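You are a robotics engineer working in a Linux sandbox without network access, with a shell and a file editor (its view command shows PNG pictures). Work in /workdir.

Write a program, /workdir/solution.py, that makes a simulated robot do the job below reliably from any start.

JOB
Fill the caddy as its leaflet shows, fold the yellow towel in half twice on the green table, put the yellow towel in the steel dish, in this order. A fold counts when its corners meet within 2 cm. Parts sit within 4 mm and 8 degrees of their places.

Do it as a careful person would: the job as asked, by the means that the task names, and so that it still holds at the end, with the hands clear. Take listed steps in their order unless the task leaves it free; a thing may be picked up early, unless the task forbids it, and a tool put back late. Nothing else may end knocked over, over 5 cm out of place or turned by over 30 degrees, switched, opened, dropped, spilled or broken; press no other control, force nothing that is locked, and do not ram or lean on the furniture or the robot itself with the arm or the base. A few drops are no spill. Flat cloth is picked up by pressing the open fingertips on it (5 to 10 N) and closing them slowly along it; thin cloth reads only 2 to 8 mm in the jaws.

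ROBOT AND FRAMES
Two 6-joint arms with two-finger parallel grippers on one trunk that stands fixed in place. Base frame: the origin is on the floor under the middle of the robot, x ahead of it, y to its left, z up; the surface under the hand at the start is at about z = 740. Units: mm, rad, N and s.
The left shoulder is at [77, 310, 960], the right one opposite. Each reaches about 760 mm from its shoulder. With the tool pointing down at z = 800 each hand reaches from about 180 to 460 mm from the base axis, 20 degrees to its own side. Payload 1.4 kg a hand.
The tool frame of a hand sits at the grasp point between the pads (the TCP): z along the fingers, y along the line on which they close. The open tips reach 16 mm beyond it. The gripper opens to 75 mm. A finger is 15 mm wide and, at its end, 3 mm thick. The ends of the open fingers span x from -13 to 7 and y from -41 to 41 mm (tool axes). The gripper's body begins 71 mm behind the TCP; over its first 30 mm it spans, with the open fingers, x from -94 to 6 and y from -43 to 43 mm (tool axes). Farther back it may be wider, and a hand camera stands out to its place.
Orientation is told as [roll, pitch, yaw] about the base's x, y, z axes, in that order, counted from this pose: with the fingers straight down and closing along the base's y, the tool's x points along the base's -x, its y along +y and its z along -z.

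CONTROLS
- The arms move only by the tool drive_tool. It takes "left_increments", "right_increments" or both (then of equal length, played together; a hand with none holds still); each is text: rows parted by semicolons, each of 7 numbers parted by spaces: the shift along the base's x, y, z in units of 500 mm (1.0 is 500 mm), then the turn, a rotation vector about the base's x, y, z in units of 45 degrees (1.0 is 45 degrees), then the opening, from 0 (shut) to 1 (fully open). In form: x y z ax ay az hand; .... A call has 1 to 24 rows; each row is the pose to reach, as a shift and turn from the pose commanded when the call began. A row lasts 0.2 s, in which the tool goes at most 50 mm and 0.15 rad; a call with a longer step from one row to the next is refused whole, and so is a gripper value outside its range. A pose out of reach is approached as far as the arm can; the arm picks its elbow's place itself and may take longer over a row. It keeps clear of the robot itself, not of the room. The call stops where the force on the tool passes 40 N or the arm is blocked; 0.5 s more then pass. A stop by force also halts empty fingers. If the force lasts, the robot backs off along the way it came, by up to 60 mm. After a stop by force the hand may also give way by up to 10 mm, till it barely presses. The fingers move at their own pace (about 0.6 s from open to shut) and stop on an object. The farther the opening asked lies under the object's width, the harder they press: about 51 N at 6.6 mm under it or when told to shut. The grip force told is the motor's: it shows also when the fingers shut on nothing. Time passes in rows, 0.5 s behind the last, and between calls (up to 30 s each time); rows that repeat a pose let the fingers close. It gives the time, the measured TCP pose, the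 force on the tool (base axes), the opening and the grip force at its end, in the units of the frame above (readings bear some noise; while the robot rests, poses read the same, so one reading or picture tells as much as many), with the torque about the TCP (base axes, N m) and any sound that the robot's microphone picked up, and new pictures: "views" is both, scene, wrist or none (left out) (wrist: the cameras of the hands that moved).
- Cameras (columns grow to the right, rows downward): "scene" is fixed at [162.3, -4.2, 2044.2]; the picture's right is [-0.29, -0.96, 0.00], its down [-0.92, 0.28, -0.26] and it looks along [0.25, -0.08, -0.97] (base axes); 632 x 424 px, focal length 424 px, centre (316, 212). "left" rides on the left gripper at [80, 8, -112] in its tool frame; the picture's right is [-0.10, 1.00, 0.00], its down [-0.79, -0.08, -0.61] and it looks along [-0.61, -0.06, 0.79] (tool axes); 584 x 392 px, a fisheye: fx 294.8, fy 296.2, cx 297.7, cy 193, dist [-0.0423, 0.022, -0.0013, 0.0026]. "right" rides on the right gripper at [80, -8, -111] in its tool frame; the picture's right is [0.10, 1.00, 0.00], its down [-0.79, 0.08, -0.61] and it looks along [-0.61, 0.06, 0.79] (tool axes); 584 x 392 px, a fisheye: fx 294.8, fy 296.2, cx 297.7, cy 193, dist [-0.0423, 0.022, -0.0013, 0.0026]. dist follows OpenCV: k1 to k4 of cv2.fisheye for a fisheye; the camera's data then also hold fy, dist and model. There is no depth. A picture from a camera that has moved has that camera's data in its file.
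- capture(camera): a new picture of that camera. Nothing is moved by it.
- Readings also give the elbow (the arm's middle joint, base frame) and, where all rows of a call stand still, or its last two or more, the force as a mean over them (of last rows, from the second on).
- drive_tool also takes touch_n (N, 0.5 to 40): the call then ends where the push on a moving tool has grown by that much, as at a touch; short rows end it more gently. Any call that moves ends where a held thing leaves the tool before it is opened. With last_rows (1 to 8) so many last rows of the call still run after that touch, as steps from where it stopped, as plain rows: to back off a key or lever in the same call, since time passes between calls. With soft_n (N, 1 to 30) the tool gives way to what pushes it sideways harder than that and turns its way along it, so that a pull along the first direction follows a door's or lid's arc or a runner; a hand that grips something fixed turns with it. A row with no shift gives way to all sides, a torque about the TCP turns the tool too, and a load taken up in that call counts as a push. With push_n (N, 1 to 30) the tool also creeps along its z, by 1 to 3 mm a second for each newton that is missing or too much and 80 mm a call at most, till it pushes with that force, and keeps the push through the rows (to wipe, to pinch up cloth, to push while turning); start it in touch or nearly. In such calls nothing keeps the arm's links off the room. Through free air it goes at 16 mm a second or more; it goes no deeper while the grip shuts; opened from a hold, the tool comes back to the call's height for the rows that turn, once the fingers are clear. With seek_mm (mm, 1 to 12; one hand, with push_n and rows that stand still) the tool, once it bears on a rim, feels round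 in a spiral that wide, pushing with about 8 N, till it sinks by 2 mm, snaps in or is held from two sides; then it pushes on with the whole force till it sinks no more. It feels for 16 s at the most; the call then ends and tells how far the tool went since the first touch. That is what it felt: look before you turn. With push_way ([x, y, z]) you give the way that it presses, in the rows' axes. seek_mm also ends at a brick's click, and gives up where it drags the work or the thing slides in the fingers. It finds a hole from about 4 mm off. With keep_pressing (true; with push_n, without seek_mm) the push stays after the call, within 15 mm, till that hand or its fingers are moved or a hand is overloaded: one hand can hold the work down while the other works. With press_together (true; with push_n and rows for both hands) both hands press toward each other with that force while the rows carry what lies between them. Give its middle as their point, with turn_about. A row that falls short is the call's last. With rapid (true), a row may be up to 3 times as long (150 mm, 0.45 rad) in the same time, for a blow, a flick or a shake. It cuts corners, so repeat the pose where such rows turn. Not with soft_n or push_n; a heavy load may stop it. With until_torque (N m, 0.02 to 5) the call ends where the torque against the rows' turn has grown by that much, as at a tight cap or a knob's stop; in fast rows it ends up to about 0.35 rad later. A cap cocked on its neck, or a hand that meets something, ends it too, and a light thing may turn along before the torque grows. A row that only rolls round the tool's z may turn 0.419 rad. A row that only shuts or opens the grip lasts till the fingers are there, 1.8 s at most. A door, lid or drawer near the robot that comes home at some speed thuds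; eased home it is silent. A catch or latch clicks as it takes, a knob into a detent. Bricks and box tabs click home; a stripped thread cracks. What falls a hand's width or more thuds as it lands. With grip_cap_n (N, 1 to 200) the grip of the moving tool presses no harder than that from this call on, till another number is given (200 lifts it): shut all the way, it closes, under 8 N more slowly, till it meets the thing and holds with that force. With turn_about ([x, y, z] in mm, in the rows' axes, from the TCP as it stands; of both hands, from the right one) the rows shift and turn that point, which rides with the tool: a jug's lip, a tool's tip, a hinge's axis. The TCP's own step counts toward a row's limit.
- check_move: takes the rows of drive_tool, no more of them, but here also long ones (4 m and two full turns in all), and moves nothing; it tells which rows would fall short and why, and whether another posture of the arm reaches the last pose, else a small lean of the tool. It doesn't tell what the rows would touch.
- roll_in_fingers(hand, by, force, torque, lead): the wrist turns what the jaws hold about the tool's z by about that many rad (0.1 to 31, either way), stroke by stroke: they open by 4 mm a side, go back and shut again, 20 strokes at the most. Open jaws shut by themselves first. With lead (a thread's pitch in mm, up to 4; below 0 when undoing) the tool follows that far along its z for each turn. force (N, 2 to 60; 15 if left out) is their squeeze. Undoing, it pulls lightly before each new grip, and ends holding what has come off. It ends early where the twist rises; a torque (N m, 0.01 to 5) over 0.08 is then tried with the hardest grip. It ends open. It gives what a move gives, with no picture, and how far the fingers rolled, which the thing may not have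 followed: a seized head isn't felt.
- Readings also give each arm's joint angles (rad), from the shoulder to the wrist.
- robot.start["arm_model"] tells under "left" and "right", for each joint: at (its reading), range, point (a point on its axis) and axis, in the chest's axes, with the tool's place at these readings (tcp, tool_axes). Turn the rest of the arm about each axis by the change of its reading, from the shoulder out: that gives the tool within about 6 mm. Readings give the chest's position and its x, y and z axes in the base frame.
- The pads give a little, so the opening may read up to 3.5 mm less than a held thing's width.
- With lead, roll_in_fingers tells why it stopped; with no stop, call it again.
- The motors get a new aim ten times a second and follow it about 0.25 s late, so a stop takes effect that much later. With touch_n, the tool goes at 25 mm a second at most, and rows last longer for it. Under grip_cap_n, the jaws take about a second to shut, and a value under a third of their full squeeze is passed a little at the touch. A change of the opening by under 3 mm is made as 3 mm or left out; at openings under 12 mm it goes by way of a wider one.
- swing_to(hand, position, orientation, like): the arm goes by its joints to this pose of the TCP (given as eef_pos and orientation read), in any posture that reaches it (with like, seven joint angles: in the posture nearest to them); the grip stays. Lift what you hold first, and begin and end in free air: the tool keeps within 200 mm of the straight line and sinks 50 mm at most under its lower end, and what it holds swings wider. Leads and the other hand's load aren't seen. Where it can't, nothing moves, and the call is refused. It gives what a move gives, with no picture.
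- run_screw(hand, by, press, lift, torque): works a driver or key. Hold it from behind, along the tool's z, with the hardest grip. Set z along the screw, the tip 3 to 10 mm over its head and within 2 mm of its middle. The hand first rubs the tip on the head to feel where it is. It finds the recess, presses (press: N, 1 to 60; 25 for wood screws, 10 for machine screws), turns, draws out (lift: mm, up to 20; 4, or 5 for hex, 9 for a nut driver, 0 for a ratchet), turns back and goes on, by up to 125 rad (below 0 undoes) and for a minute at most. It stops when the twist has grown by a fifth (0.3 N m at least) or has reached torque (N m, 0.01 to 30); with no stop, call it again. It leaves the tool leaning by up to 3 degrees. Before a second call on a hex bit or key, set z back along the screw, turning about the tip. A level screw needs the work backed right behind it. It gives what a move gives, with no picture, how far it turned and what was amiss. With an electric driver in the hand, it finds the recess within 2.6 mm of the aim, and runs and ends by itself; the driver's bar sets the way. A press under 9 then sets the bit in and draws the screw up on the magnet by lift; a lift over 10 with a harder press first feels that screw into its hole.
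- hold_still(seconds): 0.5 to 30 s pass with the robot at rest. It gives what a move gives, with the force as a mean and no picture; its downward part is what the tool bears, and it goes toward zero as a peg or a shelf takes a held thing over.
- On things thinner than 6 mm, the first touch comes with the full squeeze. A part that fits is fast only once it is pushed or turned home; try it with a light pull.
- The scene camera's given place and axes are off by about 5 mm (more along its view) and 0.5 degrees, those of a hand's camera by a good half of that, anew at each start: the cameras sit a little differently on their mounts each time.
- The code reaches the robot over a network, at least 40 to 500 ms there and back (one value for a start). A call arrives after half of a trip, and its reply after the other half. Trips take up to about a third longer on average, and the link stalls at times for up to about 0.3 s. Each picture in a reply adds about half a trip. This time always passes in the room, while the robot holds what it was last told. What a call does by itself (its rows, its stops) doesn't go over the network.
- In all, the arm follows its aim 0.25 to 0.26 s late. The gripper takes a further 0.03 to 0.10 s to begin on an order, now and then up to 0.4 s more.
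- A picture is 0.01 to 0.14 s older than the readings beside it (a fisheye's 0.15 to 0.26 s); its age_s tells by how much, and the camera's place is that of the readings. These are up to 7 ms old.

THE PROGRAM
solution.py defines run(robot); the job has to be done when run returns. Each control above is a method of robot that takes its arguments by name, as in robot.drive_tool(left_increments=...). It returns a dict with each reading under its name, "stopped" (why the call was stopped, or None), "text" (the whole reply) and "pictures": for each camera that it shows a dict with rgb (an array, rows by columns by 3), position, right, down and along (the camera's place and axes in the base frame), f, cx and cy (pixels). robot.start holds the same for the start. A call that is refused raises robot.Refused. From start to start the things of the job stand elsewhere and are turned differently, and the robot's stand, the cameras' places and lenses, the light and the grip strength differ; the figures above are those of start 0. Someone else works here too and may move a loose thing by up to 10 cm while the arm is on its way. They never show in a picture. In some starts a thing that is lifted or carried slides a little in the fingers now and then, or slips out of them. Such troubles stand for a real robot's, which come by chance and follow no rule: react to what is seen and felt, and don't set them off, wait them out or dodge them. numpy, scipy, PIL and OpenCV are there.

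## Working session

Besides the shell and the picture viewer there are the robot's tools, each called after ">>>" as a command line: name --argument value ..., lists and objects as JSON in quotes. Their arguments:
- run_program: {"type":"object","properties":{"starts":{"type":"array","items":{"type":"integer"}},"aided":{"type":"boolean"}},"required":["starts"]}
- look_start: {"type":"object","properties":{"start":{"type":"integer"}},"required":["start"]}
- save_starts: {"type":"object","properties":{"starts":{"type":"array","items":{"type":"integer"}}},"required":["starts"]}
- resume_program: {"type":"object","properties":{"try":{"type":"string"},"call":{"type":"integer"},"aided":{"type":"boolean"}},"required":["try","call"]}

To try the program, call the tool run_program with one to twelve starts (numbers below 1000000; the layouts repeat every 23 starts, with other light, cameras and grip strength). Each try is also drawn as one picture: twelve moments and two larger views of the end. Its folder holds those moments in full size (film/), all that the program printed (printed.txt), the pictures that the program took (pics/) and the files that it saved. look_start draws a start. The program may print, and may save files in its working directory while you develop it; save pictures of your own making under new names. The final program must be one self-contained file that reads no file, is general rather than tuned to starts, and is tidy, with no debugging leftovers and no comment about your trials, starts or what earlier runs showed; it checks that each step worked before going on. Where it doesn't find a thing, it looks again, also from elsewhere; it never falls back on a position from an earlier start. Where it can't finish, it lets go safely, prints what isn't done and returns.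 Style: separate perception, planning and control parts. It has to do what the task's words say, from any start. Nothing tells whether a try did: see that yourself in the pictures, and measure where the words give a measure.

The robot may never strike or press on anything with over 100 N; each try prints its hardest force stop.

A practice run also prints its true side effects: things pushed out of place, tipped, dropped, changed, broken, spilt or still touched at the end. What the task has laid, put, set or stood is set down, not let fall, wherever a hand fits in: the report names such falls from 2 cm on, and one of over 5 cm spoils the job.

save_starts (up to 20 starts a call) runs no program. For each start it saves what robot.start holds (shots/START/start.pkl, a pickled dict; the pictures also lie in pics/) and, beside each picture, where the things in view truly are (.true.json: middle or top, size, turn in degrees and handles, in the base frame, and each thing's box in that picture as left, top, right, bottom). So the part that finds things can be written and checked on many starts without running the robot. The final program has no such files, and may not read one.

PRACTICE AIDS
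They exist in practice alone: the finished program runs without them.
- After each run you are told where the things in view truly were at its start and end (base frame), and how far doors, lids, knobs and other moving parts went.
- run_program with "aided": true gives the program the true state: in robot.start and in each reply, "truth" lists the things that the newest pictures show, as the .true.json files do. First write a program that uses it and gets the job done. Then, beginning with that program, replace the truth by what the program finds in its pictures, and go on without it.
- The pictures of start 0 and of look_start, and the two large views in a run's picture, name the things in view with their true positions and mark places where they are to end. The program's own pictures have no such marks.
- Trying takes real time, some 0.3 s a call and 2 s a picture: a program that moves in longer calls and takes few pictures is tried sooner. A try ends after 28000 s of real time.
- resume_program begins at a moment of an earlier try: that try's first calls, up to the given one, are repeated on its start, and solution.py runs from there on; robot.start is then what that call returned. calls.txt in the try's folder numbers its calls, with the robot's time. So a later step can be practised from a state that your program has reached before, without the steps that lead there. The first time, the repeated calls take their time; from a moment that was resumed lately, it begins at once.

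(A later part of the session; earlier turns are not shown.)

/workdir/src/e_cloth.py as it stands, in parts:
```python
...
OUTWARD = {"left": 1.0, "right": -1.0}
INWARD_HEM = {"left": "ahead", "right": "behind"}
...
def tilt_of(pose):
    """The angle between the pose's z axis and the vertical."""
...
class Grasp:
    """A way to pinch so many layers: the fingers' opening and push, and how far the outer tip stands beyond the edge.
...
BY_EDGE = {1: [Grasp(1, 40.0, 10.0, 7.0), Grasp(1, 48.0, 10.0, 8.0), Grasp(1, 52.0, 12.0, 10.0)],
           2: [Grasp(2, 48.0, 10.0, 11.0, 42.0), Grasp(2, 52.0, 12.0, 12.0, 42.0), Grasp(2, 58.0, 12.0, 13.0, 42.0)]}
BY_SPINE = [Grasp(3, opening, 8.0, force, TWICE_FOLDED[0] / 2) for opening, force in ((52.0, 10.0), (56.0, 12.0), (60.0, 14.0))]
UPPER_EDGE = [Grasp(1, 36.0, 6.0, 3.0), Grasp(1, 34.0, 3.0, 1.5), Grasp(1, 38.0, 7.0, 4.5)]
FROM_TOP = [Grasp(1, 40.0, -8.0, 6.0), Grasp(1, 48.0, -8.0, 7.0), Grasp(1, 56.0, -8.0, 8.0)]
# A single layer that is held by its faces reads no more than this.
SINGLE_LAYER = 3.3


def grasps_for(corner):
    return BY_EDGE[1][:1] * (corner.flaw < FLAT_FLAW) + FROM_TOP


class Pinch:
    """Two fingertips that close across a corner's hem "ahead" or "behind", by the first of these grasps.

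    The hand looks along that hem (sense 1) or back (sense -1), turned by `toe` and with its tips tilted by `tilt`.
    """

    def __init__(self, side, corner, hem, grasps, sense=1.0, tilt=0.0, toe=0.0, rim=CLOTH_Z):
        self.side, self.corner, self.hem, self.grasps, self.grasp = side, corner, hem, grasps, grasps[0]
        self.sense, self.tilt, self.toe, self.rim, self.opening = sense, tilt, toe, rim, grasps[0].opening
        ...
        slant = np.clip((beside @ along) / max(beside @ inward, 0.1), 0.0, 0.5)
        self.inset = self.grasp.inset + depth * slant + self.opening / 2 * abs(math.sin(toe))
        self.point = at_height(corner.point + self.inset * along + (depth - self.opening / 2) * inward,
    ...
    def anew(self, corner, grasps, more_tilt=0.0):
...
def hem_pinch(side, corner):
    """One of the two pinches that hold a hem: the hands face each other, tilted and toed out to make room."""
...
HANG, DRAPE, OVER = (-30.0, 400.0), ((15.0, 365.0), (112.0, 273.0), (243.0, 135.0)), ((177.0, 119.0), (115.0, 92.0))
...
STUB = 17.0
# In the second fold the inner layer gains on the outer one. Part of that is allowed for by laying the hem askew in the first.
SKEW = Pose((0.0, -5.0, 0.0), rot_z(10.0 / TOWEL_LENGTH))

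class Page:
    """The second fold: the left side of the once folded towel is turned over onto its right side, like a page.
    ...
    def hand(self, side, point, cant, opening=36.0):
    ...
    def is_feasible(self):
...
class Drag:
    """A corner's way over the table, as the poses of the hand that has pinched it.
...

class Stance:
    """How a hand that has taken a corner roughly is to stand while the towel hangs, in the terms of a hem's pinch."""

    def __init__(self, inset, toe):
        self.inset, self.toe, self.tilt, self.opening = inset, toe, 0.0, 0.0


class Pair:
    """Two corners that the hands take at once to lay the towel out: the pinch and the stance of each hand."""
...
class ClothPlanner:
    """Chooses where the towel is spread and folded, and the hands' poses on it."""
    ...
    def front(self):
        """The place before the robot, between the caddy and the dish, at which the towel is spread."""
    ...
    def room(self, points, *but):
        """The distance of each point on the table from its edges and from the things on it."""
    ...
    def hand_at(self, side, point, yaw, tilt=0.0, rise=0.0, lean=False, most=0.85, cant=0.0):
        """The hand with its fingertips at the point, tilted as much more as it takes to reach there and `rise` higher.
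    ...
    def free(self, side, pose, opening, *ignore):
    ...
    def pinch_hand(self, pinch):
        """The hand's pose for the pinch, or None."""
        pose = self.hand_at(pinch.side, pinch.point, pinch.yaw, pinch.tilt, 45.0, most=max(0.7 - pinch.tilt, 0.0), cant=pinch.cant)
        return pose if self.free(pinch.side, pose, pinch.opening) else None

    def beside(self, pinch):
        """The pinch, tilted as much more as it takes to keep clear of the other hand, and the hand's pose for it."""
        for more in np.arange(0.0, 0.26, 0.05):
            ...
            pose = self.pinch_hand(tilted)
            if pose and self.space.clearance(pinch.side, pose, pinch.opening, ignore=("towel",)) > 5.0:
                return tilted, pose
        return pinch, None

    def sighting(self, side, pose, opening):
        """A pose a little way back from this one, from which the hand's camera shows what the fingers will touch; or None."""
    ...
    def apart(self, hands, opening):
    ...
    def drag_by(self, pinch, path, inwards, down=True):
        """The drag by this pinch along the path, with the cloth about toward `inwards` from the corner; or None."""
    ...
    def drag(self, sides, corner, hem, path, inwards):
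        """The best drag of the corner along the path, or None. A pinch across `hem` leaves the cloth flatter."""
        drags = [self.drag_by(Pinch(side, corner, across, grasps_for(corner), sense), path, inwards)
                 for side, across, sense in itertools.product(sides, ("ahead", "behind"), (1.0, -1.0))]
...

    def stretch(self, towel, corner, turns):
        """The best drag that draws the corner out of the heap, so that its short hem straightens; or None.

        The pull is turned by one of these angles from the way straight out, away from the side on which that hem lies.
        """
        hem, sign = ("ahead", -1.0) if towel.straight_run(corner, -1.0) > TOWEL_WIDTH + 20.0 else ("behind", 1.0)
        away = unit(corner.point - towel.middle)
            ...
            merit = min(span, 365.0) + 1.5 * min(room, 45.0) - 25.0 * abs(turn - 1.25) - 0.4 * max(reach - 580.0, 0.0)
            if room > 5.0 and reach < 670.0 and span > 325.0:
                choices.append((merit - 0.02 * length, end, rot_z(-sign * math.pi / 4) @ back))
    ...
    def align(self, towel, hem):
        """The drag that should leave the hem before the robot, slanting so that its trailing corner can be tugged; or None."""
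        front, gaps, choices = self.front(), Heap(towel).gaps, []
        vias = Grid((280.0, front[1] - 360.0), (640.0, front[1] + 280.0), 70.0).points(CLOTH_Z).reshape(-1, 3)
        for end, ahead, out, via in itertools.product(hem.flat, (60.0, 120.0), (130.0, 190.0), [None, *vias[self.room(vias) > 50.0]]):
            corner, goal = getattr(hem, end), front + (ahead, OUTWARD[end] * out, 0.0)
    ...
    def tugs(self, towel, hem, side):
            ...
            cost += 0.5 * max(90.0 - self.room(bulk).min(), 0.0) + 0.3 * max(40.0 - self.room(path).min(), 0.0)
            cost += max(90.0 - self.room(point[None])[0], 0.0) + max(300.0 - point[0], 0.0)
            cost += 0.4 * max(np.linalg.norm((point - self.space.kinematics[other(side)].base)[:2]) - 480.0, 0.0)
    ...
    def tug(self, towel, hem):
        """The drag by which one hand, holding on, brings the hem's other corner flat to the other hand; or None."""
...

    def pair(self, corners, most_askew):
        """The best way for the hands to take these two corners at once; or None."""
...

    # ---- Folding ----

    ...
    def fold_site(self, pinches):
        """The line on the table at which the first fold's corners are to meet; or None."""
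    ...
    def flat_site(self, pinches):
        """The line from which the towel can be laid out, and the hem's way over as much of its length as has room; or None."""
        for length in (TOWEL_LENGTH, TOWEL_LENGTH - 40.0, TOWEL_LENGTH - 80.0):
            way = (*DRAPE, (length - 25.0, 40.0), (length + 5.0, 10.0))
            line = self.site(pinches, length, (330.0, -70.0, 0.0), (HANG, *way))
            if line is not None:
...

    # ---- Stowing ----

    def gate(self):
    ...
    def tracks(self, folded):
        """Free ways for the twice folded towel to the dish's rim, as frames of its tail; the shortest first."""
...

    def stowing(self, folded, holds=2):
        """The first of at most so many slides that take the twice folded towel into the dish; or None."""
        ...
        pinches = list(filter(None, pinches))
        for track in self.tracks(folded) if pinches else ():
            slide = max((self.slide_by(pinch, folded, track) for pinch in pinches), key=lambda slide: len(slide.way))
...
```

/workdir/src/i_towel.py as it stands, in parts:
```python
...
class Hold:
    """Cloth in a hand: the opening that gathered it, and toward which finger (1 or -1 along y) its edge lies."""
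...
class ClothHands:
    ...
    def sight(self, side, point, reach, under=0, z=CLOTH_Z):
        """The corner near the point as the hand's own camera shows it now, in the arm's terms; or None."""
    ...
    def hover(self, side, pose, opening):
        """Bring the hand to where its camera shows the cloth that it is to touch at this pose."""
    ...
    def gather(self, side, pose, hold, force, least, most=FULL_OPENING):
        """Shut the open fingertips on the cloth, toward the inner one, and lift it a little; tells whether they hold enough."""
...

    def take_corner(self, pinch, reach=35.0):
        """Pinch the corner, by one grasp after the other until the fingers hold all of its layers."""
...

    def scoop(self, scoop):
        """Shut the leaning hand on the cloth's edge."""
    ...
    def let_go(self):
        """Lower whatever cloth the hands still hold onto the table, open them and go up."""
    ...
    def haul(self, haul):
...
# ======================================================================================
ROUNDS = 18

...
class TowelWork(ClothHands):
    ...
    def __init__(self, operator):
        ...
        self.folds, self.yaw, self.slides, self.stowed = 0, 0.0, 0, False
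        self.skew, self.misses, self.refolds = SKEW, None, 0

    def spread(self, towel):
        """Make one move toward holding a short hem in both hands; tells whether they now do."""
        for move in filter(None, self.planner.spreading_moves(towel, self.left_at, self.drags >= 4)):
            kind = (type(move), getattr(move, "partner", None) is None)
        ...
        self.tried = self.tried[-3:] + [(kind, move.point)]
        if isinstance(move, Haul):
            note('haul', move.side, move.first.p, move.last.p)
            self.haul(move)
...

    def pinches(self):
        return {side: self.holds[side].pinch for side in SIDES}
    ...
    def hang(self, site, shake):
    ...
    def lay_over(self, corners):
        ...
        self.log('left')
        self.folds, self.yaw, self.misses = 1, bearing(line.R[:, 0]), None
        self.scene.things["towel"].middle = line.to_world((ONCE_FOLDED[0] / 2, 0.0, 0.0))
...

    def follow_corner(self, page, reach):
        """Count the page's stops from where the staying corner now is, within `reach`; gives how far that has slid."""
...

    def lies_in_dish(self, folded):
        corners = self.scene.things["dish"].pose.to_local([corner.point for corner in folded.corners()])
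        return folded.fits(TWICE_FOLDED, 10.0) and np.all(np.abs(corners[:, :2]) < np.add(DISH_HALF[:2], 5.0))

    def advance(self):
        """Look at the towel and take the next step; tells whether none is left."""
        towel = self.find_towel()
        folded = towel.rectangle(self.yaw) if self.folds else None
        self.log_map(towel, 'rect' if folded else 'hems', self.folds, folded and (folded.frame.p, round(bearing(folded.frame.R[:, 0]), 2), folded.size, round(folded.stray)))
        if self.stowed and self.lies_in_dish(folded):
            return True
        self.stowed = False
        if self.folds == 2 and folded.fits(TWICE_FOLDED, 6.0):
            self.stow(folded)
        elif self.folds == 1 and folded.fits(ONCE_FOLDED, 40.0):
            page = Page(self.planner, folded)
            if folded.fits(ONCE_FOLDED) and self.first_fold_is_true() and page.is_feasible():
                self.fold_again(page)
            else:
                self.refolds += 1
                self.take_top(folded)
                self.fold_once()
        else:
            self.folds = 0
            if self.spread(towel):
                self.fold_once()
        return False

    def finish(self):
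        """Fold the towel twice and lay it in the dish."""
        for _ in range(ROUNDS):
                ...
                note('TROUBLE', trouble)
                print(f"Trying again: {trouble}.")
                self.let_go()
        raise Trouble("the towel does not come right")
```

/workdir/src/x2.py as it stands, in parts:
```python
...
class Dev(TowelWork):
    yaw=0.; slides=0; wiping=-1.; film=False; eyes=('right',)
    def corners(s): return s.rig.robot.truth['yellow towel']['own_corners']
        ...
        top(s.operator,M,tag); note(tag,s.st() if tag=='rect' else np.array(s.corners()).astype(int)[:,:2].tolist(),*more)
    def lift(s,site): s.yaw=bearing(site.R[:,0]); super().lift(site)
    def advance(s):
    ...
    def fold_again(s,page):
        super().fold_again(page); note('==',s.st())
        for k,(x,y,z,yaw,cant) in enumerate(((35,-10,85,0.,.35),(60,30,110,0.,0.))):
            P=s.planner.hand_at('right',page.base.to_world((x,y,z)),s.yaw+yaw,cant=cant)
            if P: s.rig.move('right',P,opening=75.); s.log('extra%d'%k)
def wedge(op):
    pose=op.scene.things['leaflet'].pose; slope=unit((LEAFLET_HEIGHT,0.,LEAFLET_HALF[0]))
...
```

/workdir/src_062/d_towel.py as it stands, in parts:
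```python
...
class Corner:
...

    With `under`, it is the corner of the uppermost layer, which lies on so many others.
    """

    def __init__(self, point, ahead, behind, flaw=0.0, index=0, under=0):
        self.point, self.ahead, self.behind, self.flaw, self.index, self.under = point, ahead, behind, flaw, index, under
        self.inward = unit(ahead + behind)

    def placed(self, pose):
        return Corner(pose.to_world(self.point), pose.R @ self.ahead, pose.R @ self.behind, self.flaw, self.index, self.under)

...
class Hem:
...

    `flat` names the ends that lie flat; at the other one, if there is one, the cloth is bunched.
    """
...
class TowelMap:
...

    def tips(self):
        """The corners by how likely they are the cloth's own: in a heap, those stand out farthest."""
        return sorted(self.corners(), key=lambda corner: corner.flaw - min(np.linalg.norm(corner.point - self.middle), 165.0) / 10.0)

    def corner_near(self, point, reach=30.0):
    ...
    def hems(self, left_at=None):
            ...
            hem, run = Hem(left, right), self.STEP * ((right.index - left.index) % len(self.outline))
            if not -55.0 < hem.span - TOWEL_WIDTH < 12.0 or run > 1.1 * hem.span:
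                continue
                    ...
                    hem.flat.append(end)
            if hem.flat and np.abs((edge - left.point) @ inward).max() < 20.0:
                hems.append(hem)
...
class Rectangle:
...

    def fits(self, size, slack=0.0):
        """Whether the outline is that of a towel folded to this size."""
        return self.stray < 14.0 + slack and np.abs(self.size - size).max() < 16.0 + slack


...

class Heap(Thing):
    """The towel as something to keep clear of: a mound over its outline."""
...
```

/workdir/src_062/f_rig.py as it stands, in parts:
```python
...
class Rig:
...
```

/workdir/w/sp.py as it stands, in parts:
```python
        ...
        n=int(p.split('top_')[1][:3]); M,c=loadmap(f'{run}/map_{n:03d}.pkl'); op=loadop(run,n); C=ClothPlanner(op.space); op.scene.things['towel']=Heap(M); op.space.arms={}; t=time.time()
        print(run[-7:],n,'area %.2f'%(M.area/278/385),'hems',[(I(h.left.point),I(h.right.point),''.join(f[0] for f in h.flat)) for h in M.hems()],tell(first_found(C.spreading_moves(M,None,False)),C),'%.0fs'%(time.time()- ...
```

```bash
cd /workdir; cp -r src src_074; python - <<'E'
import sys,re; sys.path.insert(0,'w')
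from sub import sub
sub('d_towel.py',
'''    With `under`, it is the corner of the uppermost layer, which lies on so many others.
    """
''','''    With `under`, it is the corner of the uppermost layer, which lies on so many others. `doubt` is the log of the odds
    that it is only the tip of a fold: those are blunter and less even than the cloth's own corners.
    """
''',
'''        self.inward = unit(ahead + behind)

    def placed''','''        self.inward = unit(ahead + behind)
        self.doubt = 1.55 * math.log(flaw + 0.1) + 2.35 * math.acos(np.clip(ahead @ behind, -1.0, 1.0)) - 5.0

    def placed''',
'''    `flat` names the ends that lie flat; at the other one, if there is one, the cloth is bunched.''',
'''    `flat` names the ends that lie flat; at any other the cloth is bunched.''',
'''    def tips(self):
        """The corners by how likely they are the cloth's own: in a heap, those stand out farthest."""
        return sorted(self.corners(), key=lambda corner: corner.flaw - min(np.linalg.norm(corner.point - self.middle), 165.0) / 10.0)
''','''    def is_heap(self):
        return np.linalg.norm(self.outline - self.middle, axis=1).max() < 180.0 and self.area < 0.45 * TOWEL_WIDTH * TOWEL_LENGTH

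    def tips(self):
        """The corners by how likely they are the cloth's own: in a heap, those stand out farthest."""
        weight = 0.25 if self.is_heap() else 0.0
        return sorted(self.corners(), key=lambda corner: corner.doubt - weight * min(np.linalg.norm(corner.point - self.middle), 155.0))
''',
'''            if hem.flat and np.abs((edge - left.point) @ inward).max() < 20.0:''',
'''            if (hem.flat or left.doubt + right.doubt < -0.3) and np.abs((edge - left.point) @ inward).max() < 22.0:''',
'''if not -55.0 < hem.span - TOWEL_WIDTH < 12.0 or run > 1.1 * hem.span:''','''if not -55.0 < hem.span - TOWEL_WIDTH < 12.0 or run > 1.14 * hem.span:''',
'''    def fits(self, size, slack=0.0):
        """Whether the outline is that of a towel folded to this size."""
        return self.stray < 14.0 + slack and np.abs(self.size - size).max() < 16.0 + slack
''','''    def fits(self, size, tolerance):
        """Whether the outline is that of a towel folded to this size."""
        return max(self.stray, *np.abs(self.size - size)) < tolerance
''',
'''class Heap(Thing):''','''def shortfall(view, corner, layers):
    """How far the uppermost of so many layers falls short of the others along this corner frame's axes; or None."""
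    upper = layer_ends(view, corner, corner.p[2] + LAYER * layers, True, start=55.0)
    outer = layer_ends(view, corner, corner.p[2] + LAYER * (layers - 1) / 2, False, 4.0, 55.0)
    return None if upper is None or outer is None else np.maximum(upper - outer, 0.0)[:2]


class Heap(Thing):''')

s=open('src/e_cloth.py').read()
def between(s,a,b,new):
    i=s.index(a); j=s.index(b,i); return s[:i]+new+s[j:]
s=between(s,'UPPER_EDGE =','class Pinch:','''FROM_TOP = [Grasp(1, 40.0, -8.0, 6.0), Grasp(1, 48.0, -8.0, 7.0), Grasp(1, 56.0, -8.0, 8.0)]
WELL_INSIDE = [Grasp(1, 40.0, -20.0, 6.0, 32.0), Grasp(1, 50.0, -20.0, 7.5, 32.0)]
# By the layers that are to stay below: the upper one of two, or the upper two of four.
UPPER_HALF = {1: [Grasp(1, opening, -12.0, force, 28.0) for opening, force in ((40.0, 5.0), (36.0, 3.0), (44.0, 6.5))],
              2: [Grasp(2, opening, -12.0, force, 90.0) for opening, force in ((52.0, 9.0), (58.0, 11.0))]}
# A ridge of a single layer reads no more than this, and an edge no more than that.
SINGLE_RIDGE, SINGLE_EDGE = 7.2, 5.0


def grasp_lists(corner):
    """The series of grasps by which the corner may be taken, the best first."""
    if corner.under:
        return [UPPER_HALF[corner.under]]
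    return [BY_EDGE[1][:1] + FROM_TOP] * int(corner.flaw < FLAT_FLAW) + [FROM_TOP, WELL_INSIDE]


''')
s=between(s,'class Stance:','class Pair:','''class Stance:
    """How a hand that has taken a corner roughly is to stand while the towel hangs, in the terms of a hem's pinch."""

    def __init__(self, inset, toe):
        self.inset, self.toe, self.tilt, self.opening, self.exact = inset, toe, 0.0, 0.0, False


''')
s=s.replace('''        self.inset = self.grasp.inset + depth''','''        self.exact = self.grasp.out > 0.0 and corner.flaw < 1.8
        self.inset = self.grasp.inset + depth''')
s=s.replace('''    def beside(self, pinch):''','''    def pinches(self, side, corner, tilts=(0.0,)):
        """The pinches by which the hand can take the corner, each with the hand's pose."""
        for hem, sense, tilt in itertools.product(("ahead", "behind"), (1.0, -1.0), tilts):
            options = (Pinch(side, corner, hem, grasps, sense, tilt) for grasps in grasp_lists(corner))
            yield from itertools.islice(((pinch, pose) for pinch in options if (pose := self.pinch_hand(pinch))), 1)

    def beside(self, pinch):''')
s=between(s,'        drags = [self.drag_by(Pinch(side','    def stretch','''        drags = filter(None, (self.drag_by(pinch, path, inwards) for side in sides for pinch, _ in self.pinches(side, corner)))
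        return min(drags, key=lambda drag: drag.cost + 0.7 * (drag.pinch.hem != hem) - 0.03 * drag.pinch.grasp.out, default=None)

''')
s=s.replace('''    def stretch(self, towel, corner, turns):''','''    def stretch(self, towel, corner, turns, least_room=-100.0):''')
s=s.replace('''away from the side on which that hem lies.
        """''','''away from the side on which that hem lies.
        The hem's other corner is to have `least_room` where it comes out.
        """''')
s=s.replace('''            if room > 5.0 and reach < 670.0 and span > 325.0:''','''            mate = end + 250.0 * (rot_z(0.8 * sign) @ unit(towel.middle - end))
            if room > 5.0 and reach < 670.0 and span > 325.0 and self.room(mate[None])[0] > least_room:''')
s=s.replace('''itertools.product(hem.flat, (60.0, 120.0)''','''itertools.product(ends, (60.0, 120.0)''')
s=s.replace('''        front, gaps, choices = self.front(), Heap(towel).gaps, []
''','''        front, gaps, choices = self.front(), Heap(towel).gaps, []
        ends = [end for end in SIDES if end in hem.flat or getattr(hem, end).doubt < 0.5]
''')
s=s.replace("max(300.0 - point[0], 0.0)","max(330.0 - point[0], 0.0)")
s=between(s,'    def pair(self','    # ---- Folding','''    def rough_holds(self, side, corner, line, inset=20.0):
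        """The hand's ways to hold the corner at its end of a line from right to left, as (cost, pose, pinch, stance)."""
        holds = []
        for pinch, pose in self.pinches(side, corner, (0.0, 0.3)):
            turn = OUTWARD[side] * wrap(pinch.yaw - bearing(line) + math.pi / 2)
            kept = np.clip(turn, -0.8, 0.6)
            cost = tilt_of(pose) + 0.4 * abs(turn - kept) - 0.01 * pinch.grasp.out
            holds.append((cost, pose, pinch, Stance(inset, OUTWARD[side] * (math.pi / 2 + kept))))
        return sorted(holds, key=lambda hold: hold[0])

    def pair(self, corners, most_askew):
        """The best way for the hands to take these two corners at once; or None.

        Two of the cloth's own corners can be drawn a hem's length apart, and others only as far as they lie.
        """
        right, left = sorted(corners, key=lambda corner: corner.point[1])
        line, sure = left.point - right.point, max(left.doubt, right.doubt) < -0.5
        if np.linalg.norm(line) < (95.0 if sure else 150.0) or abs(bearing(line) - math.pi / 2) > most_askew:
            return None
        inset = 20.0 if sure else max(20.0, (TOWEL_WIDTH - np.linalg.norm(line)) / 2)
        inset += UPPER_HALF[1][0].inset - 16.0 if left.under else 0.0
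        options = itertools.product(self.rough_holds("left", left, line, inset), self.rough_holds("right", right, line, inset))
        for both in sorted(options, key=lambda both: both[0][0] + both[1][0]):
            poses, pinches, stances = (dict(zip(SIDES, part)) for part in list(zip(*both))[1:])
            if self.apart(poses, 48.0) and self.flat_site(stances):
                return Pair(pinches, stances)
        return None

    def spreading_moves(self, towel, left_at, drags):
        """Moves that bring a short hem nearer to being held at both ends, the most promising first; or None for each.

        The more `drags` there have been since the towel was last lifted, the sooner it is lifted again.
        """
        hems, tips, turns = towel.hems(left_at), towel.tips()[:4], np.arange(0.95, 1.6, 0.1)
        ends = [(hem.left, hem.right) for hem in hems if max(hem.left.flaw, hem.right.flaw) < BUNCHED_FLAW]
        yield from (self.tug(towel, hem) for hem in hems)
        yield from (self.pair(corners, 0.9 if drags < 2 else 1.4) for corners in ends)
        yield from (self.align(towel, hem) for hem in hems if drags < 4)
        for corner in tips[:1] if towel.is_heap() and drags < 2 else ():
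            yield self.stretch(towel, corner, turns, 30.0)
            yield self.haul(towel)
            yield self.stretch(towel, corner, turns)
        guesses = [(a.doubt + b.doubt + max(np.linalg.norm(a.point - b.point) - 290.0, 0.0) / 100.0, self.pair, (a, b), 1.4)
                   for a, b in itertools.combinations(tips, 2)]
        for corner in tips:
            guesses += [(corner.doubt + drags + 0.8, self.stretch, towel, corner, turns),
                        (corner.doubt + drags + 1.2, self.align, towel, Hem(corner, corner, ["left"])),
                        (corner.doubt + drags + 2.0, self.stretch, towel, corner, np.arange(-0.25, 2.1, 0.15))]
        for _, plan, *terms in sorted([*guesses, (3.0, self.haul, towel)], key=lambda guess: guess[0]):
            yield plan(*terms)

''')
s=between(s,'        for length in (TOWEL_LENGTH, TOWEL_LENGTH - 40.0','            line = self.site(pinches, length, (330.0','''        for length in TOWEL_LENGTH - np.arange(0.0, 161.0, 40.0):
            way = (*(stop for stop in DRAPE if stop[0] < length - 40.0), (length - 25.0, 40.0), (length + 5.0, 10.0))
''')
s=s.replace('''    # ---- Stowing ----
''','''    def turning_back(self, folded, from_dish):
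        """The drag that opens the second fold, and takes the towel before the robot if it is in the dish; or None."""
        for pinch, _ in self.pinches("right", folded.corner(-1, -1, 2)):
            end = self.front() + (70.0, 110.0, 0.0) if from_dish else pinch.point + 225.0 * folded.frame.R[:, 1]
            way = [self.hand_at("right", at_height(pinch.point + share * (end - pinch.point), CLOTH_Z + height), pinch.yaw, lean=True)
                   for share, height in ((0.15, 70.0), (0.5, 115.0), (0.8, 70.0), (1.0, LAYER))]
            if pinch.hem == "ahead" and all(self.free("right", pose, pinch.opening) for pose in way):
                return Drag(pinch, way)
        return None

    # ---- Stowing ----
''')
s=s.replace("SKEW = Pose((0.0, -5.0, 0.0)","SKEW = Pose((0.0, -7.5, 0.0)")
s=between(s,'    def stowing(self','@@END' if '@@END' in s else '        for track in self.tracks(folded) if pinches','''    def spine_pinch(self, folded, sense, toes):
        """The least oblique pinch of the spine's middle that the right hand can make nearly upright; or None."""
        for toe in toes:
            pinch = Pinch("right", folded.corner(1, 1), "ahead", BY_SPINE, sense, 0.0, toe)
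            pose = self.pinch_hand(pinch)
            if pose and tilt_of(pose) < 0.35 and self.sighting("right", pose, pinch.opening):
                return pinch
        return None

    def stowing(self, folded, holds=2):
        """The first of at most so many slides that take the twice folded towel into the dish; or None."""
        pinches = [self.spine_pinch(folded, 1.0, np.arange(0.0, -0.66, -0.05)), self.spine_pinch(folded, -1.0, [0.0])]
        pinches = list(filter(None, pinches))
''')
open('src/e_cloth.py','w').write(s)

s=open('src/i_towel.py').read()
s=between(s,'    def take_corner(self','    def scoop(self','''    def aim_at(self, pinch, reach):
        """Look at the corner from close by, and give the pinch of it as it is seen and the hand's pose; or None.

        A pinch from the top needs no more than the map, if the corner does not show well from there.
        """
        self.operator.note_arms()
        rough = self.planner.beside(pinch)
        if rough is None:
            return None
        self.hover(pinch.side, rough[1], pinch.opening)
        seen = self.sight(pinch.side, pinch.corner.point, reach, pinch.corner.under, pinch.rim)
        note('sight', pinch.side, seen and (seen.point - pinch.corner.point, round(seen.flaw, 1)))
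        exact = seen and seen.inward @ pinch.corner.inward > 0.8 and self.planner.beside(pinch.anew(seen, pinch.grasps))
        return exact or (rough if pinch.grasp.out < 0.0 else None)

    def take_corner(self, pinch, reach=35.0):
        """Pinch the corner, by one grasp after the other until the fingers hold the layers that they are to."""
        side, grasps = pinch.side, pinch.grasps
        for k, grasp in enumerate(grasps):
            aim = self.aim_at(pinch.anew(pinch.corner, grasps[k:]), reach)
            if aim is not None:
                pinch, pose = aim
                hold = Hold(grasp.opening, -np.sign(pose.R[:, 1] @ pinch.across), pinch)
                if self.gather(side, pose, hold, grasp.force, grasp.least, SINGLE_RIDGE if pinch.corner.under == 1 else FULL_OPENING):
                    return
        raise Trouble(f"the {side} hand does not get hold of the towel's corner")

''')
s=s.replace("ROUNDS = 18","ROUNDS = 60\n# The corners of a fold are to look no farther apart than this; a picture makes their gap a little wider than it is.\nMEETING = 20.5")
s=s.replace("        self.skew, self.misses, self.refolds = SKEW, None, 0\n","        self.skew, self.refolds, self.setbacks = SKEW, 0, 0\n")
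s=s.replace("self.left_at, self.drags >= 4)","self.left_at, self.drags)")
s=between(s,'''        if isinstance(move, Haul):
            note''','    def pinches(self):','''        self.log_move(move)
        if isinstance(move, Haul):
            self.haul(move)
        elif isinstance(move, Pair):
            self.take_pair(move)
        else:
            self.drags += 1
            self.drag(move)
            self.left_at = at_height(move.way[-1].to_world(TIP_REACH * UP), CLOTH_Z)
            if move.partner is not None:
                self.take_partner(other(move.pinch.side), move.partner)
        return len(self.holds) == 2

    def take_partner(self, side, expected):
        """Find the other end of the hem that one hand holds, and take it with this one; or else any likely corner."""
        held, patch = self.rig.hand(other(side)).p, TowelMap(expected, 260.0, 2.0)
        points = Grid(expected[:2] - 70.0, expected[:2] + 70.0, 70.0).points(CLOTH_Z).reshape(-1, 3)
        for _ in range(2):
            patch.add(self.operator.view(side, points, (260.0, 320.0, 380.0), patch.eyes), self.scene.hidden("towel", "dish"))
            partner = patch.hem_end(held, INWARD_HEM[side])
            self.log_map(patch, 'partner', expected, partner and (partner.point, round(partner.flaw, 1)))
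            if partner is not None:
                break
        self.operator.note_arms()
        if partner is not None and self.planner.beside(hem_pinch(side, partner)):
            return self.take_corner(hem_pinch(side, partner))
        for corner in [partner] if partner else [corner for corner in patch.corners() if corner.doubt < 0.0]:
            for _, _, pinch, stance in self.planner.rough_holds(side, corner, OUTWARD[side] * (corner.point - held)):
                if self.planner.beside(pinch):
                    self.take_corner(pinch)
                    self.holds[side].pinch = stance
                    return
        raise Trouble("the hem's other corner does not lie free")

    def take_pair(self, pair):
        self.operator.park("left")
        for side in SIDES[::-1]:
            self.take_corner(pair.pinches[side])
            self.holds[side].pinch = pair.stances[side]

''')
s=between(s,'        self.folds, self.yaw, self.misses = 1','    def follow_corner','''        self.folds, self.yaw = 1, bearing(line.R[:, 0])
        self.scene.things["towel"].middle = line.to_world((ONCE_FOLDED[0] / 2, 0.0, 0.0))

    def fold_once(self):
        """Hang the towel by the hem that the hands hold, lay its lower half on the table and bring that hem back over it.

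        If either hem is not straight, the towel is only laid out flatter.
        """
        note('widths', [(self.rig.arms[side].width, self.holds[side].pinch.exact) for side in SIDES])
        exact = all(hold.pinch.exact and self.rig.arms[side].width < SINGLE_EDGE for side, hold in self.holds.items())
        site = exact and self.planner.fold_site(self.pinches())
        if site:
            note('site', site.p, bearing(site.R[:, 0]))
            self.lift(site)
        for attempt in range(2 if site else 0):
            self.hang(site, attempt > 0)
            self.carry_hem(site, TOWEL_WIDTH, DRAPE)
            corners = self.bring_over(site)
            if corners is not None:
                return self.lay_over(corners)
        self.lay_out()

    def gap_at(self, folded, end, layers):
        """How far the uppermost layer falls short of the others at this end of the hems, along and across them; or None."""
        frame, eyes = folded.corner_frame(-1, OUTWARD[end]), []
        for _ in range(2):
            view = self.operator.view("right", frame.to_world((10.0, 10.0, 0.0)), (210.0, 260.0), eyes)
            gap = shortfall(view, frame, layers)
            note('gap', end, gap, (view.camera.pose.p - frame.p).round())
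            if gap is not None:
                return gap
            eyes.append(view.camera.pose.p)
        return None

    def first_fold_is_true(self, folded):
        """Whether the corners meet, and will after the second fold; if not, the next hem is aimed to make up for the miss."""
        leeway = 1.5 * self.refolds
        if not folded.fits(ONCE_FOLDED, 11.0 + leeway):
            return False
        left, right = (self.gap_at(folded, end, 2) for end in SIDES)
        if left is None or right is None:
            return self.refolds > 0
        if max(np.linalg.norm(left) - 2.0, math.hypot(left[0], INNER_GAIN - left[1]), np.linalg.norm(right) + 2.0) < MEETING - 2.0 + leeway:
            return True
        misses = np.clip([left[0] - 2.0, right[0] - 2.0, left[1] - INNER_GAIN / 2], -10.0, 10.0) / 2
        self.skew = self.skew @ Pose((-misses[:2].mean(), misses[2], 0.0), rot_z((misses[0] - misses[1]) / TOWEL_WIDTH))
        return False

    def second_fold_is_true(self, folded):
        leeway = max(self.refolds - 2.0, 0.0) + 1.5 * bool(self.slides)
        if not folded.fits(TWICE_FOLDED, 15.0 + 2.0 * leeway):
            return False
        gap = self.gap_at(folded, "right", 4)
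        return gap is None or np.linalg.norm(gap) < MEETING + leeway

    def unfold(self, folded):
        """Take the once folded towel by its upper hem, and lay it out."""
        pair = self.planner.pair([folded.corner(-1, OUTWARD[side], 1) for side in SIDES], 1.4)
        if pair is not None:
            self.take_pair(pair)
        self.folds, self.refolds = 0, self.refolds + 1
        if pair is not None:
            self.lay_out()

    def turn_back(self, folded):
        """Open the second fold again."""
        drag = self.planner.turning_back(folded, self.stowed)
        if drag is not None:
            self.drag(drag)
            self.scene.things["towel"].middle = at_height(drag.way[-1].p + 110.0 * unit(drag.point - drag.way[-1].p), CLOTH_Z)
        self.folds, self.refolds, self.slides, self.stowed = int(drag is not None), self.refolds + 1, 0, False

''')
s=between(s,'    def lies_in_dish','@@' if '@@' in s else '    def finish(self)','''    def lies_in_dish(self, folded):
        corners = self.scene.things["dish"].pose.to_local([corner.point for corner in folded.corners()])
        return np.all(np.abs(corners[:, :2]) < np.add(DISH_HALF[:2], 8.0))

    def advance(self):
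        """Look at the towel and take the next step, or a step back if it lies badly; tells whether none is left."""
        towel = self.find_towel()
        folded, stuck = towel.rectangle(self.yaw) if self.folds else None, self.setbacks >= 3
        self.log_map(towel, 'rect' if folded else 'hems', self.folds, folded and (folded.frame.p, round(bearing(folded.frame.R[:, 0]), 2), folded.size, round(folded.stray)))
        if self.folds == 2 and folded.fits(TWICE_FOLDED, 55.0) and self.setbacks < 5:
            if stuck or not self.second_fold_is_true(folded) or self.stowed and not self.lies_in_dish(folded):
                self.turn_back(folded)
            elif self.stowed:
                return True
            else:
                self.stow(folded)
        elif self.folds and folded.fits(ONCE_FOLDED, 70.0) and self.setbacks < 5:
            page, self.folds = Page(self.planner, folded), 1
            if not stuck and page.is_feasible() and self.first_fold_is_true(folded):
                self.fold_again(page)
            else:
                self.unfold(folded)
        else:
            self.folds, self.slides, self.stowed = 0, 0, False
            if self.spread(towel):
                self.fold_once()
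        self.setbacks = 0
        return False

''')
s=s.replace('''                print(f"Trying again: {trouble}.")
                self.let_go()''','''                print(f"Trying again: {trouble}.")
                self.setbacks += 1
                self.let_go()''')
open('src/i_towel.py','w').write(s)
sub('e_cloth.py','''        """The pinch, tilted as much more as it takes to keep clear of the other hand, and the hand's pose for it."""''',
'''        """The pinch, tilted as much more as it takes to keep clear of the other hand, and the hand's pose for it; or None."""''',
'''                return tilted, pose
        return pinch, None''','''                return tilted, pose
        return None''',
'''# In the second fold the inner layer gains on the outer one. Part of that is allowed for by laying the hem askew in the first.
''','''# In the second fold the inner layer gains this much on the outer one. The hem is laid askew in the first to allow for half of it.
INNER_GAIN = 26.5
''')
sub('x2.py','''    def lift(s,site)''','''    def log_move(s,m):
        I=lambda p:np.round(p[:2]).astype(int).tolist(); c=np.array(s.corners()); who=lambda q:(lambda d:'%s/%.1f'%(d.argmin() if d.min()<25 else '-',q.doubt))(np.linalg.norm((c-q.point)[:,:2],axis=1))
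        if isinstance(m,Haul): note('MOVE haul',m.side,I(m.first.p),I(m.last.p))
        elif isinstance(m,Pair): note('MOVE pair',*[(who(p.corner),I(p.corner.point)) for p in m.pinches.values()])
        else: note('MOVE','drag' if m.partner is None else 'tug',m.pinch.side,m.pinch.hem,who(m.pinch.corner),I(m.pinch.corner.point),I(m.way[-1].p),m.partner)
    def turn_back(s,f): note('MOVE back'); super().turn_back(f)
    def unfold(s,f): note('MOVE unfold'); super().unfold(f)
    def lift(s,site)''')
s=open('src/x2.py').read(); s=between(s,"        for k,(x,y,z,yaw,cant)","def wedge",""); s=s.replace("yaw=0.; slides=0; wiping=-1.; film=False; eyes","yaw=0.; slides=0; setbacks=0; eyes"); open('src/x2.py','w').write(s)
E
grep -n "log_map\|self.log" w/build.py; sed -i 's/C.spreading_moves(M,None,False)/C.spreading_moves(M,None,0 if p==sorted(glob.glob(run+"\/top_*_hems.png"))[0] else 1)/' w/sp.py; time python w/sp.py '062_*' 2
```

```text
6:    f=n.value.func; return (isinstance(f,ast.Name) and f.id=='note') or (isinstance(f,ast.Attribute) and f.attr in('log','log_map') and getattr(f.value,'id','')=='self')
17:for word in('note(','self.log','truth','dev.','self.film','pickle','open('):
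start58 177 area 0.35 hems [] haul right 0s
start58 202 area 0.58 hems [([422, -480], [690, -491], 'lr'), ([690, -491], [595, -219], 'l')] drag right [422, -480]->[465, 15] n12 1s
start59 170 area 0.38 hems [] haul right 0s
start59 187 area 0.38 hems [] drag right [352, -233]->[547, -304] n4 0s
start60 197 area 0.57 hems [([229, -114], [461, -156], 'r')] drag right [461, -156]->[408, -214] n4 1s
start60 219 area 0.62 hems [] pair [491, 97] y-0.4 [225, -148] y1.5 site ([290, -190], np.float64(230.0)) 4s
start61 178 area 0.36 hems [] drag right [474, -286]->[660, -267] n4 0s
start61 201 area 0.62 hems [] pair [458, -1] y-0.8 [710, -305] y0.1 site ([290, -190], np.float64(390.0)) 2s
start62 181 area 0.39 hems [] haul right 0s
start62 206 area 0.66 hems [([463, -328], [726, -354], 'lr'), ([726, -354], [671, -72], 'l')] drag right [463, -328]->[475, 110] n10 1s
start63 184 area 0.34 hems [] drag right [455, -460]->[631, -504] n4 0s
start63 208 area 0.60 hems [([409, -489], [678, -538], 'lr'), ([678, -538], [639, -293], 'l')] drag right [409, -489]->[468, 0] n12 1s
start64 161 area 0.36 hems [] drag right [550, -226]->[692, -276] n3 0s
start64 185 area 0.64 hems [([444, -251], [718, -287], 'lr')] drag right [444, -251]->[489, 127] n10 1s
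start65 161 area 0.36 hems [] drag right [568, -190]->[704, -246] n3 0s
start65 186 area 0.58 hems [([483, -206], [745, -258], 'lr')] drag right [483, -206]->[470, 110] n10 1s
start66 172 area 0.37 hems [] drag right [485, -286]->[680, -253] n4 0s
start66 196 area 0.63 hems [([459, -343], [722, -262], 'lr')] drag right [459, -343]->[415, 57] n11 1s
start67 180 area 0.34 hems [] drag right [425, -308]->[619, -379] n4 0s
start67 204 area 0.60 hems [([374, -331], [631, -409], 'lr')] drag right [374, -331]->[414, 55] n9 1s
start68 185 area 0.40 hems [] haul right 0s
start68 210 area 0.61 hems [([468, -422], [713, -492], 'r')] drag right [468, -422]->[457, 42] n11 1s
start69 183 area 0.35 hems [] haul right 0s
start69 208 area 0.47 hems [] pair [279, 41] y-0.3 [560, -228] y0.3 site ([290, -70], np.float64(390.0)) 0s
real	0m18.547s
user	0m17.970s
sys	0m0.219s
```

```bash
cd /workdir; sed -i "s/f.attr in('log','log_map')/f.attr in('log','log_map','log_move')/" w/build.py; cat > /tmp/rp/p1.py <<'E'
import sys; sys.path.insert(0,'/workdir/w'); from sp import *
for run in sorted(glob.glob('/workdir/runs/062*')+glob.glob('/workdir/runs/022*')):
    P=sorted(glob.glob(run+'/top_*_hems.png'))[:2]; n=[int(p.split('top_')[1][:3]) for p in P]
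    if len(n)<2: continue
    (M,c),(M2,c2)=[loadmap(f'{run}/map_{k:03d}.pkl') for k in n]
    if not M.is_heap() or np.linalg.norm(c2[2]-c[2])<120 or M2.is_heap(): continue
    end=at_height(c2[2],CLOTH_Z); mate=end+250*(rot_z(.8)@unit(M.middle-end)); op=loadop(run,n[0]); C=ClothPlanner(op.space)
    print(run[-7:],'pull',I(c2[2]-c[2]),'err',I(c2[1]-mate),'room pred %.0f real %.0f'%(C.room(mate[None])[0],C.room(at_height(c2[1],CLOTH_Z)[None])[0]),'z',round(c2[1][2]),[h.flat for h in M2.hems()])
E
python /tmp/rp/p1.py
```

```text
start46 pull [223, -30] err [-20, 25] room pred 3 real 27 z 744 [['left', 'right']]
start47 pull [102, -154] err [24, 92] room pred 17 real 109 z 744 [['right']]
start48 pull [170, -91] err [-12, 39] room pred -2 real 37 z 743 [['left']]
start49 pull [230, -35] err [-18, 34] room pred -3 real 30 z 744 [['left', 'right']]
start50 pull [214, -84] err [-8, 28] room pred 16 real 44 z 743 [['left', 'right'], ['left']]
start52 pull [241, -49] err [-21, 30] room pred 63 real 92 z 744 [['left', 'right']]
start53 pull [151, -121] err [24, 88] room pred 55 real 142 z 744 [['right']]
start54 pull [205, -90] err [3, 51] room pred 78 real 129 z 744 [['left', 'right']]
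start55 pull [202, -12] err [-22, 48] room pred 26 real 46 z 744 [['left', 'right']]
start56 pull [198, -33] err [-19, 25] room pred 12 real 36 z 744 [['left', 'right']]
start57 pull [239, -34] err [-14, 38] room pred 20 real 58 z 744 [['left', 'right']]
start58 pull [180, -33] err [-13, 14] room pred 20 real 33 z 744 [['left', 'right'], ['left']]
start61 pull [236, -23] err [-22, 85] room pred 16 real 101 z 744 []
start62 pull [244, -51] err [-10, 42] room pred -8 real 17 z 744 [['left', 'right'], ['left']]
start63 pull [217, -79] err [-13, 34] room pred 13 real 46 z 744 [['left', 'right'], ['left']]
start64 pull [163, -70] err [-15, 23] room pred 39 real 62 z 744 [['left', 'right']]
start65 pull [178, -65] err [-11, 45] room pred 33 real 78 z 744 [['left', 'right']]
start66 pull [236, 22] err [-28, 15] room pred 68 real 82 z 744 [['left', 'right']]
start67 pull [201, -103] err [-3, 40] room pred 58 real 98 z 744 [['left', 'right']]
start68 pull [195, -116] err [11, 40] room pred -8 real 19 z 744 [['right']]
start69 pull [66, 120] err [5, 116] room pred 74 real 79 z 749 []
```

```bash
cd /workdir; sed -i 's/yield self.stretch(towel, corner, turns, 30.0)/yield self.stretch(towel, corner, turns, 5.0)/' src/e_cloth.py; cat > /tmp/rp/h1.py <<'E'
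import sys; sys.path.insert(0,'/workdir/w'); from sp import *
from collections import Counter
cnt=Counter(); miss=[]
for run,n,k,area in pickle.load(open('/workdir/w/maps.pkl','rb')):
    M,c=loadmap(f'/workdir/runs/{run}/map_{n:03d}.pkl'); H=M.hems(); c=at_height(c,CLOTH_Z) if False else c
    def kind(h):
        d=[np.linalg.norm((c-q.point)[:,:2],axis=1) for q in (h.left,h.right)]; i,j=d[0].argmin(),d[1].argmin()
        if {i,j} in ({1,2},{0,3}) and max(d[0][i],d[1][j])<30: return 'true'
        for e,(a,b) in enumerate(((h.left,h.right),(h.right,h.left))):
            i=d[e].argmin(); m=3-i
            if d[e][i]<25 and np.linalg.norm((c[m]-b.point)[:2])<110 and np.linalg.norm((c[m]-c[i])[:2])>130: return 'half'
        return 'false'
    if H: cnt[(len(H[0].flat),'short' if H[0].span<223 else 'full',kind(H[0]))]+=1
    else:
        cnt['none']+=1
        if max(np.linalg.norm((c[1]-c[2])[:2]),np.linalg.norm((c[0]-c[3])[:2]))>235 and not M.is_heap(): miss.append((run[:3]+run[-2:],n))
for k in sorted(cnt,key=str): print(k,cnt[k])
print(len(miss),miss)
E
python /tmp/rp/h1.py; sed -i 's/if not -55.0 < hem.span - TOWEL_WIDTH < 12.0/if not -95.0 < hem.span - TOWEL_WIDTH < 12.0/' src/d_towel.py; python /tmp/rp/h1.py
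```

```text
(0, 'full', 'false') 4
(0, 'full', 'half') 1
(0, 'full', 'true') 7
(1, 'full', 'false') 2
(1, 'full', 'half') 3
(1, 'full', 'true') 41
(2, 'full', 'false') 2
(2, 'full', 'half') 1
(2, 'full', 'true') 87
none 161
38 [('018t4', 257), ('018t4', 277), ('018t4', 296), ('018t8', 230), ('01939', 195), ('01943', 151), ('01943', 170), ('01943', 248), ('01945', 198), ('01945', 310), ('02246', 231), ('02246', 252), ('02246', 321), ('02249', 245), ('02251', 279), ('02256', 253), ('02256', 368), ('03254', 375), ('03254', 432), ('06154', 578), ('06154', 652), ('06154', 787), ('06154', 806), ('06154', 829), ('06261', 201), ('06264', 303), ('06264', 377), ('06265', 207), ('06269', 233), ('06269', 362), ('06269', 386), ('06269', 412), ('06269', 433), ('06269', 449), ('06269', 487), ('06269', 508), ('06269', 531), ('06269', 546)]
(0, 'full', 'false') 3
(0, 'full', 'half') 1
(0, 'full', 'true') 7
(0, 'short', 'false') 3
(0, 'short', 'half') 1
(0, 'short', 'true') 5
(1, 'full', 'false') 2
(1, 'full', 'half') 3
(1, 'full', 'true') 41
(1, 'short', 'false') 4
(1, 'short', 'half') 10
(1, 'short', 'true') 5
(2, 'full', 'false') 2
(2, 'full', 'half') 1
(2, 'full', 'true') 87
(2, 'short', 'half') 2
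none 132
29 [('018t4', 257), ('018t4', 277), ('018t8', 230), ('01939', 195), ('01943', 151), ('01943', 170), ('01943', 248), ('01945', 198), ('01945', 310), ('02246', 231), ('02251', 279), ('02256', 253), ('02256', 368), ('03254', 375), ('03254', 432), ('06154', 578), ('06154', 829), ('06261', 201), ('06264', 303), ('06265', 207), ('06269', 362), ('06269', 386), ('06269', 412), ('06269', 433), ('06269', 449), ('06269', 487), ('06269', 508), ('06269', 531), ('06269', 546)]
```

```bash
cd /workdir; cat > solution.py <<'E'
import sys; sys.path.insert(0,'/workdir/src')
from x14 import *
def run(robot):
    op,T=resume(robot,'/workdir/runs/062_start67/state_r334.pkl'); op.park('left'); T.refolds=0
    def go():
        f=T.find_towel().rectangle(T.yaw); print('true?',T.second_fold_is_true(f)); T.turn_back(f); T.log('back')
        M=T.find_towel(); f=M.rectangle(T.yaw); T.log_map(M,'rect',f.frame.p,f.size,f.stray); print(T.first_fold_is_true(f),[T.gap_at(f,e,2) for e in SIDES])
        T.unfold(f); M=T.find_towel(); T.log_map(M,'hems')
    guard(T,go); print('END',T.st())
E
cat > /tmp/rp/t2.py <<'E'
import sys; sys.path[:0]=['/workdir/src','/workdir/w']
from x2 import *
import pickle,time
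op,n,truth,T=pickle.load(open('/workdir/runs/062_start67/state_r334.pkl','rb')); C=T.planner; op.space.arms={}
for c in ((400,-115,0),(425,-150,.15),(390,-90,-.15),(450,-200,0)):
    f=Rectangle(Pose((*c[:2],743),rot_z(c[2])),TWICE_FOLDED); d=C.turning_back(f,False); print(d and (d.pinch.sense,[ (p.p.round().tolist(),round(tilt_of(p),2)) for p in d.way]))
    f=Rectangle(Pose((c[0],c[1]+70,743),rot_z(c[2])),ONCE_FOLDED); t=time.time(); p=C.pair([f.corner(-1,OUTWARD[s],1) for s in SIDES],1.4); print(p and [(round(q.yaw,1),q.point.round().tolist(),q.tilt,p.stances[s].inset) for s,q in p.pinches.items()],time.time()-t)
    f=Rectangle(Pose((c[0],c[1]+70,743),rot_z(c[2]+math.pi)),ONCE_FOLDED); p=C.pair([f.corner(-1,OUTWARD[s],1) for s in SIDES],1.4); print('far',p and [(round(q.yaw,1),q.point.round().tolist(),q.tilt) for s,q in p.pinches.items()])
f=Rectangle(Pose((395,-535,743),rot_z(math.pi)),TWICE_FOLDED); d=C.turning_back(f,True); print(d and (d.pinch.sense,[ (p.p.round().tolist(),round(tilt_of(p),2)) for p in d.way]))
E
cd /tmp/rp; python t2.py | sed 's/np.float64//g'
```

```text
(1.0, [([389.0, -118.0, 832.0], 0.0), ([389.0, -40.0, 877.0], 0.0), ([389.0, 28.0, 832.0], 0.0), ([388.0, 72.0, 768.0], 0.05)])
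[(0.0, [328.0, 64.0, 747.0], 0.0, 32.0), (0.0, [328.0, -154.0, 747.0], 0.0, 32.0)] 2.8278815746307373
far [(-0.0, [472.0, 64.0, 747.0], 0.0), (-0.0, [472.0, -154.0, 747.0], 0.0)]
(1.0, [([415.0, -155.0, 832.0], 0.0), ([403.0, -77.0, 877.0], 0.0), ([393.0, -10.0, 832.0], 0.0), ([386.0, 34.0, 768.0], 0.0)])
[(0.1, [337.0, 18.0, 747.0], 0.0, 32.0), (0.1, [370.0, -199.0, 747.0], 0.0, 32.0)] 2.528062343597412
far [(0.1, [480.0, 39.0, 747.0], 0.0), (0.1, [513.0, -178.0, 747.0], 0.0)]
(1.0, [([379.0, -92.0, 832.0], 0.0), ([390.0, -14.0, 877.0], 0.0), ([400.0, 52.0, 832.0], 0.05), ([405.0, 95.0, 768.0], 0.15)])
[(-0.1, [335.0, 99.0, 747.0], 0.0, 32.0), (-0.1, [302.0, -118.0, 747.0], 0.0, 32.0)] 2.470235824584961
far [(-0.2, [478.0, 78.0, 747.0], 0.0), (-0.2, [445.0, -139.0, 747.0], 0.0)]
(1.0, [([439.0, -203.0, 832.0], 0.0), ([439.0, -124.0, 877.0], 0.0), ([439.0, -57.0, 832.0], 0.0), ([439.0, -12.0, 768.0], 0.0)])
[(0.0, [378.0, -20.0, 747.0], 0.0, 32.0), (0.0, [378.0, -240.0, 747.0], 0.0, 32.0)] 2.7529072761535645
far [(-0.0, [522.0, -20.0, 747.0], 0.0), (-0.0, [522.0, -240.0, 747.0], 0.0)]
None
```

```bash
cd /workdir; python - <<'E'
import sys; sys.path.insert(0,'w')
from sub import sub
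sub('e_cloth.py','''        self.exact = self.grasp.out > 0.0 and corner.flaw < 1.8
''','''        self.exact, self.within = self.grasp.out > 0.0 and corner.flaw < 1.8, ["dish"] * (corner.under > 1)
''','return pose if self.free(pinch.side, pose, pinch.opening) else None','return pose if self.free(pinch.side, pose, pinch.opening, *pinch.within) else None',
'if pose and self.space.clearance(pinch.side, pose, pinch.opening, ignore=("towel",)) > 5.0:','if pose and self.space.clearance(pinch.side, pose, pinch.opening, ignore=("towel", *pinch.within)) > 5.0:')
E
cd /tmp/rp; python t2.py | sed 's/np.float64//g' | tail -1
```

```text
(-1.0, [([408.0, -414.0, 832.0], 0.0), ([413.0, -219.0, 877.0], 0.0), ([417.0, -52.0, 832.0], 0.0), ([418.0, 58.0, 768.0], 0.15)])
```

>>> resume_program --try "062_start67" --call 334 --aided true

```text
start 67: the program ran to its end; ended at 687 s after 76 calls; force stops 0; side effects: none; picture: runs/075_start67/film.png
truly, at the start (base frame, mm): wooden caddy middle [292.0, 138.0, 752.0], turned -81.0 degrees; lather bowl middle [388.0, 316.0, 761.0], turned 86.0 degrees; lather brush middle [448.0, 121.0, 785.0], turned 49.0 degrees; wax stick middle [407.0, 28.0, 768.0], turned 94.0 degrees; aftershave flask middle [590.0, 125.0, 785.0], turned 165.0 degrees; talc shaker middle [536.0, 60.0, 777.0], turned -19.0 degrees; beard oil middle [608.0, 265.0, 772.0], turned -174.0 degrees; soap cake middle [510.0, 186.0, 753.0], turned -7.0 degrees; bowl lid middle [531.0, 268.0, 753.0], turned -59.0 degrees; yellow towel middle [463.0, -144.0, 759.0], its own corners [[495.0, -80.0, 743.0], [361.0, -169.0, 752.0], [439.0, -304.0, 743.0], [578.0, -139.0, 745.0]], 33% lying open; green table top [560.0, -150.0, 740.0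], turned -90.0 degrees; steel dish top [395.0, -535.0, 744.0], turned -90.0 degrees; steel dish middle [395.0, -535.0, 755.0], turned -90.0 degrees
truly, at the end (base frame, mm): wooden caddy middle [299.0, 266.0, 752.0], turned -91.0 degrees; lather bowl middle [288.0, 332.0, 768.0], turned 42.0 degrees; lather brush middle [319.0, 269.0, 792.0], turned 16.0 degrees; wax stick middle [270.0, 270.0, 775.0], turned 106.0 degrees; aftershave flask middle [316.0, 223.0, 792.0], turned 139.0 degrees; talc shaker middle [281.0, 180.0, 784.0], turned -50.0 degrees; beard oil middle [264.0, 226.0, 779.0], turned 103.0 degrees; bowl lid middle [288.0, 332.0, 796.0], turned -91.0 degrees; yellow towel middle [587.0, -185.0, 747.0], its own corners [[449.0, -368.0, 743.0], [522.0, 8.0, 743.0], [668.0, -94.0, 780.0], [626.0, -345.0, 743.0]], 78% lying open; green table top [560.0, -150.0, 740.0], turned -90.0 degrees; steel dish top [395.0, -535.0, 744.0], turned -90.0 degrees; label feeder middle [441.0, 830.0, 777.0], turned -90.0 degrees
true? True
False [array([ 1. , 33.8]), array([2., 2.])]
END pairs [626,-345,743][17,254,37] [449,-368,743][35,381,0]
```

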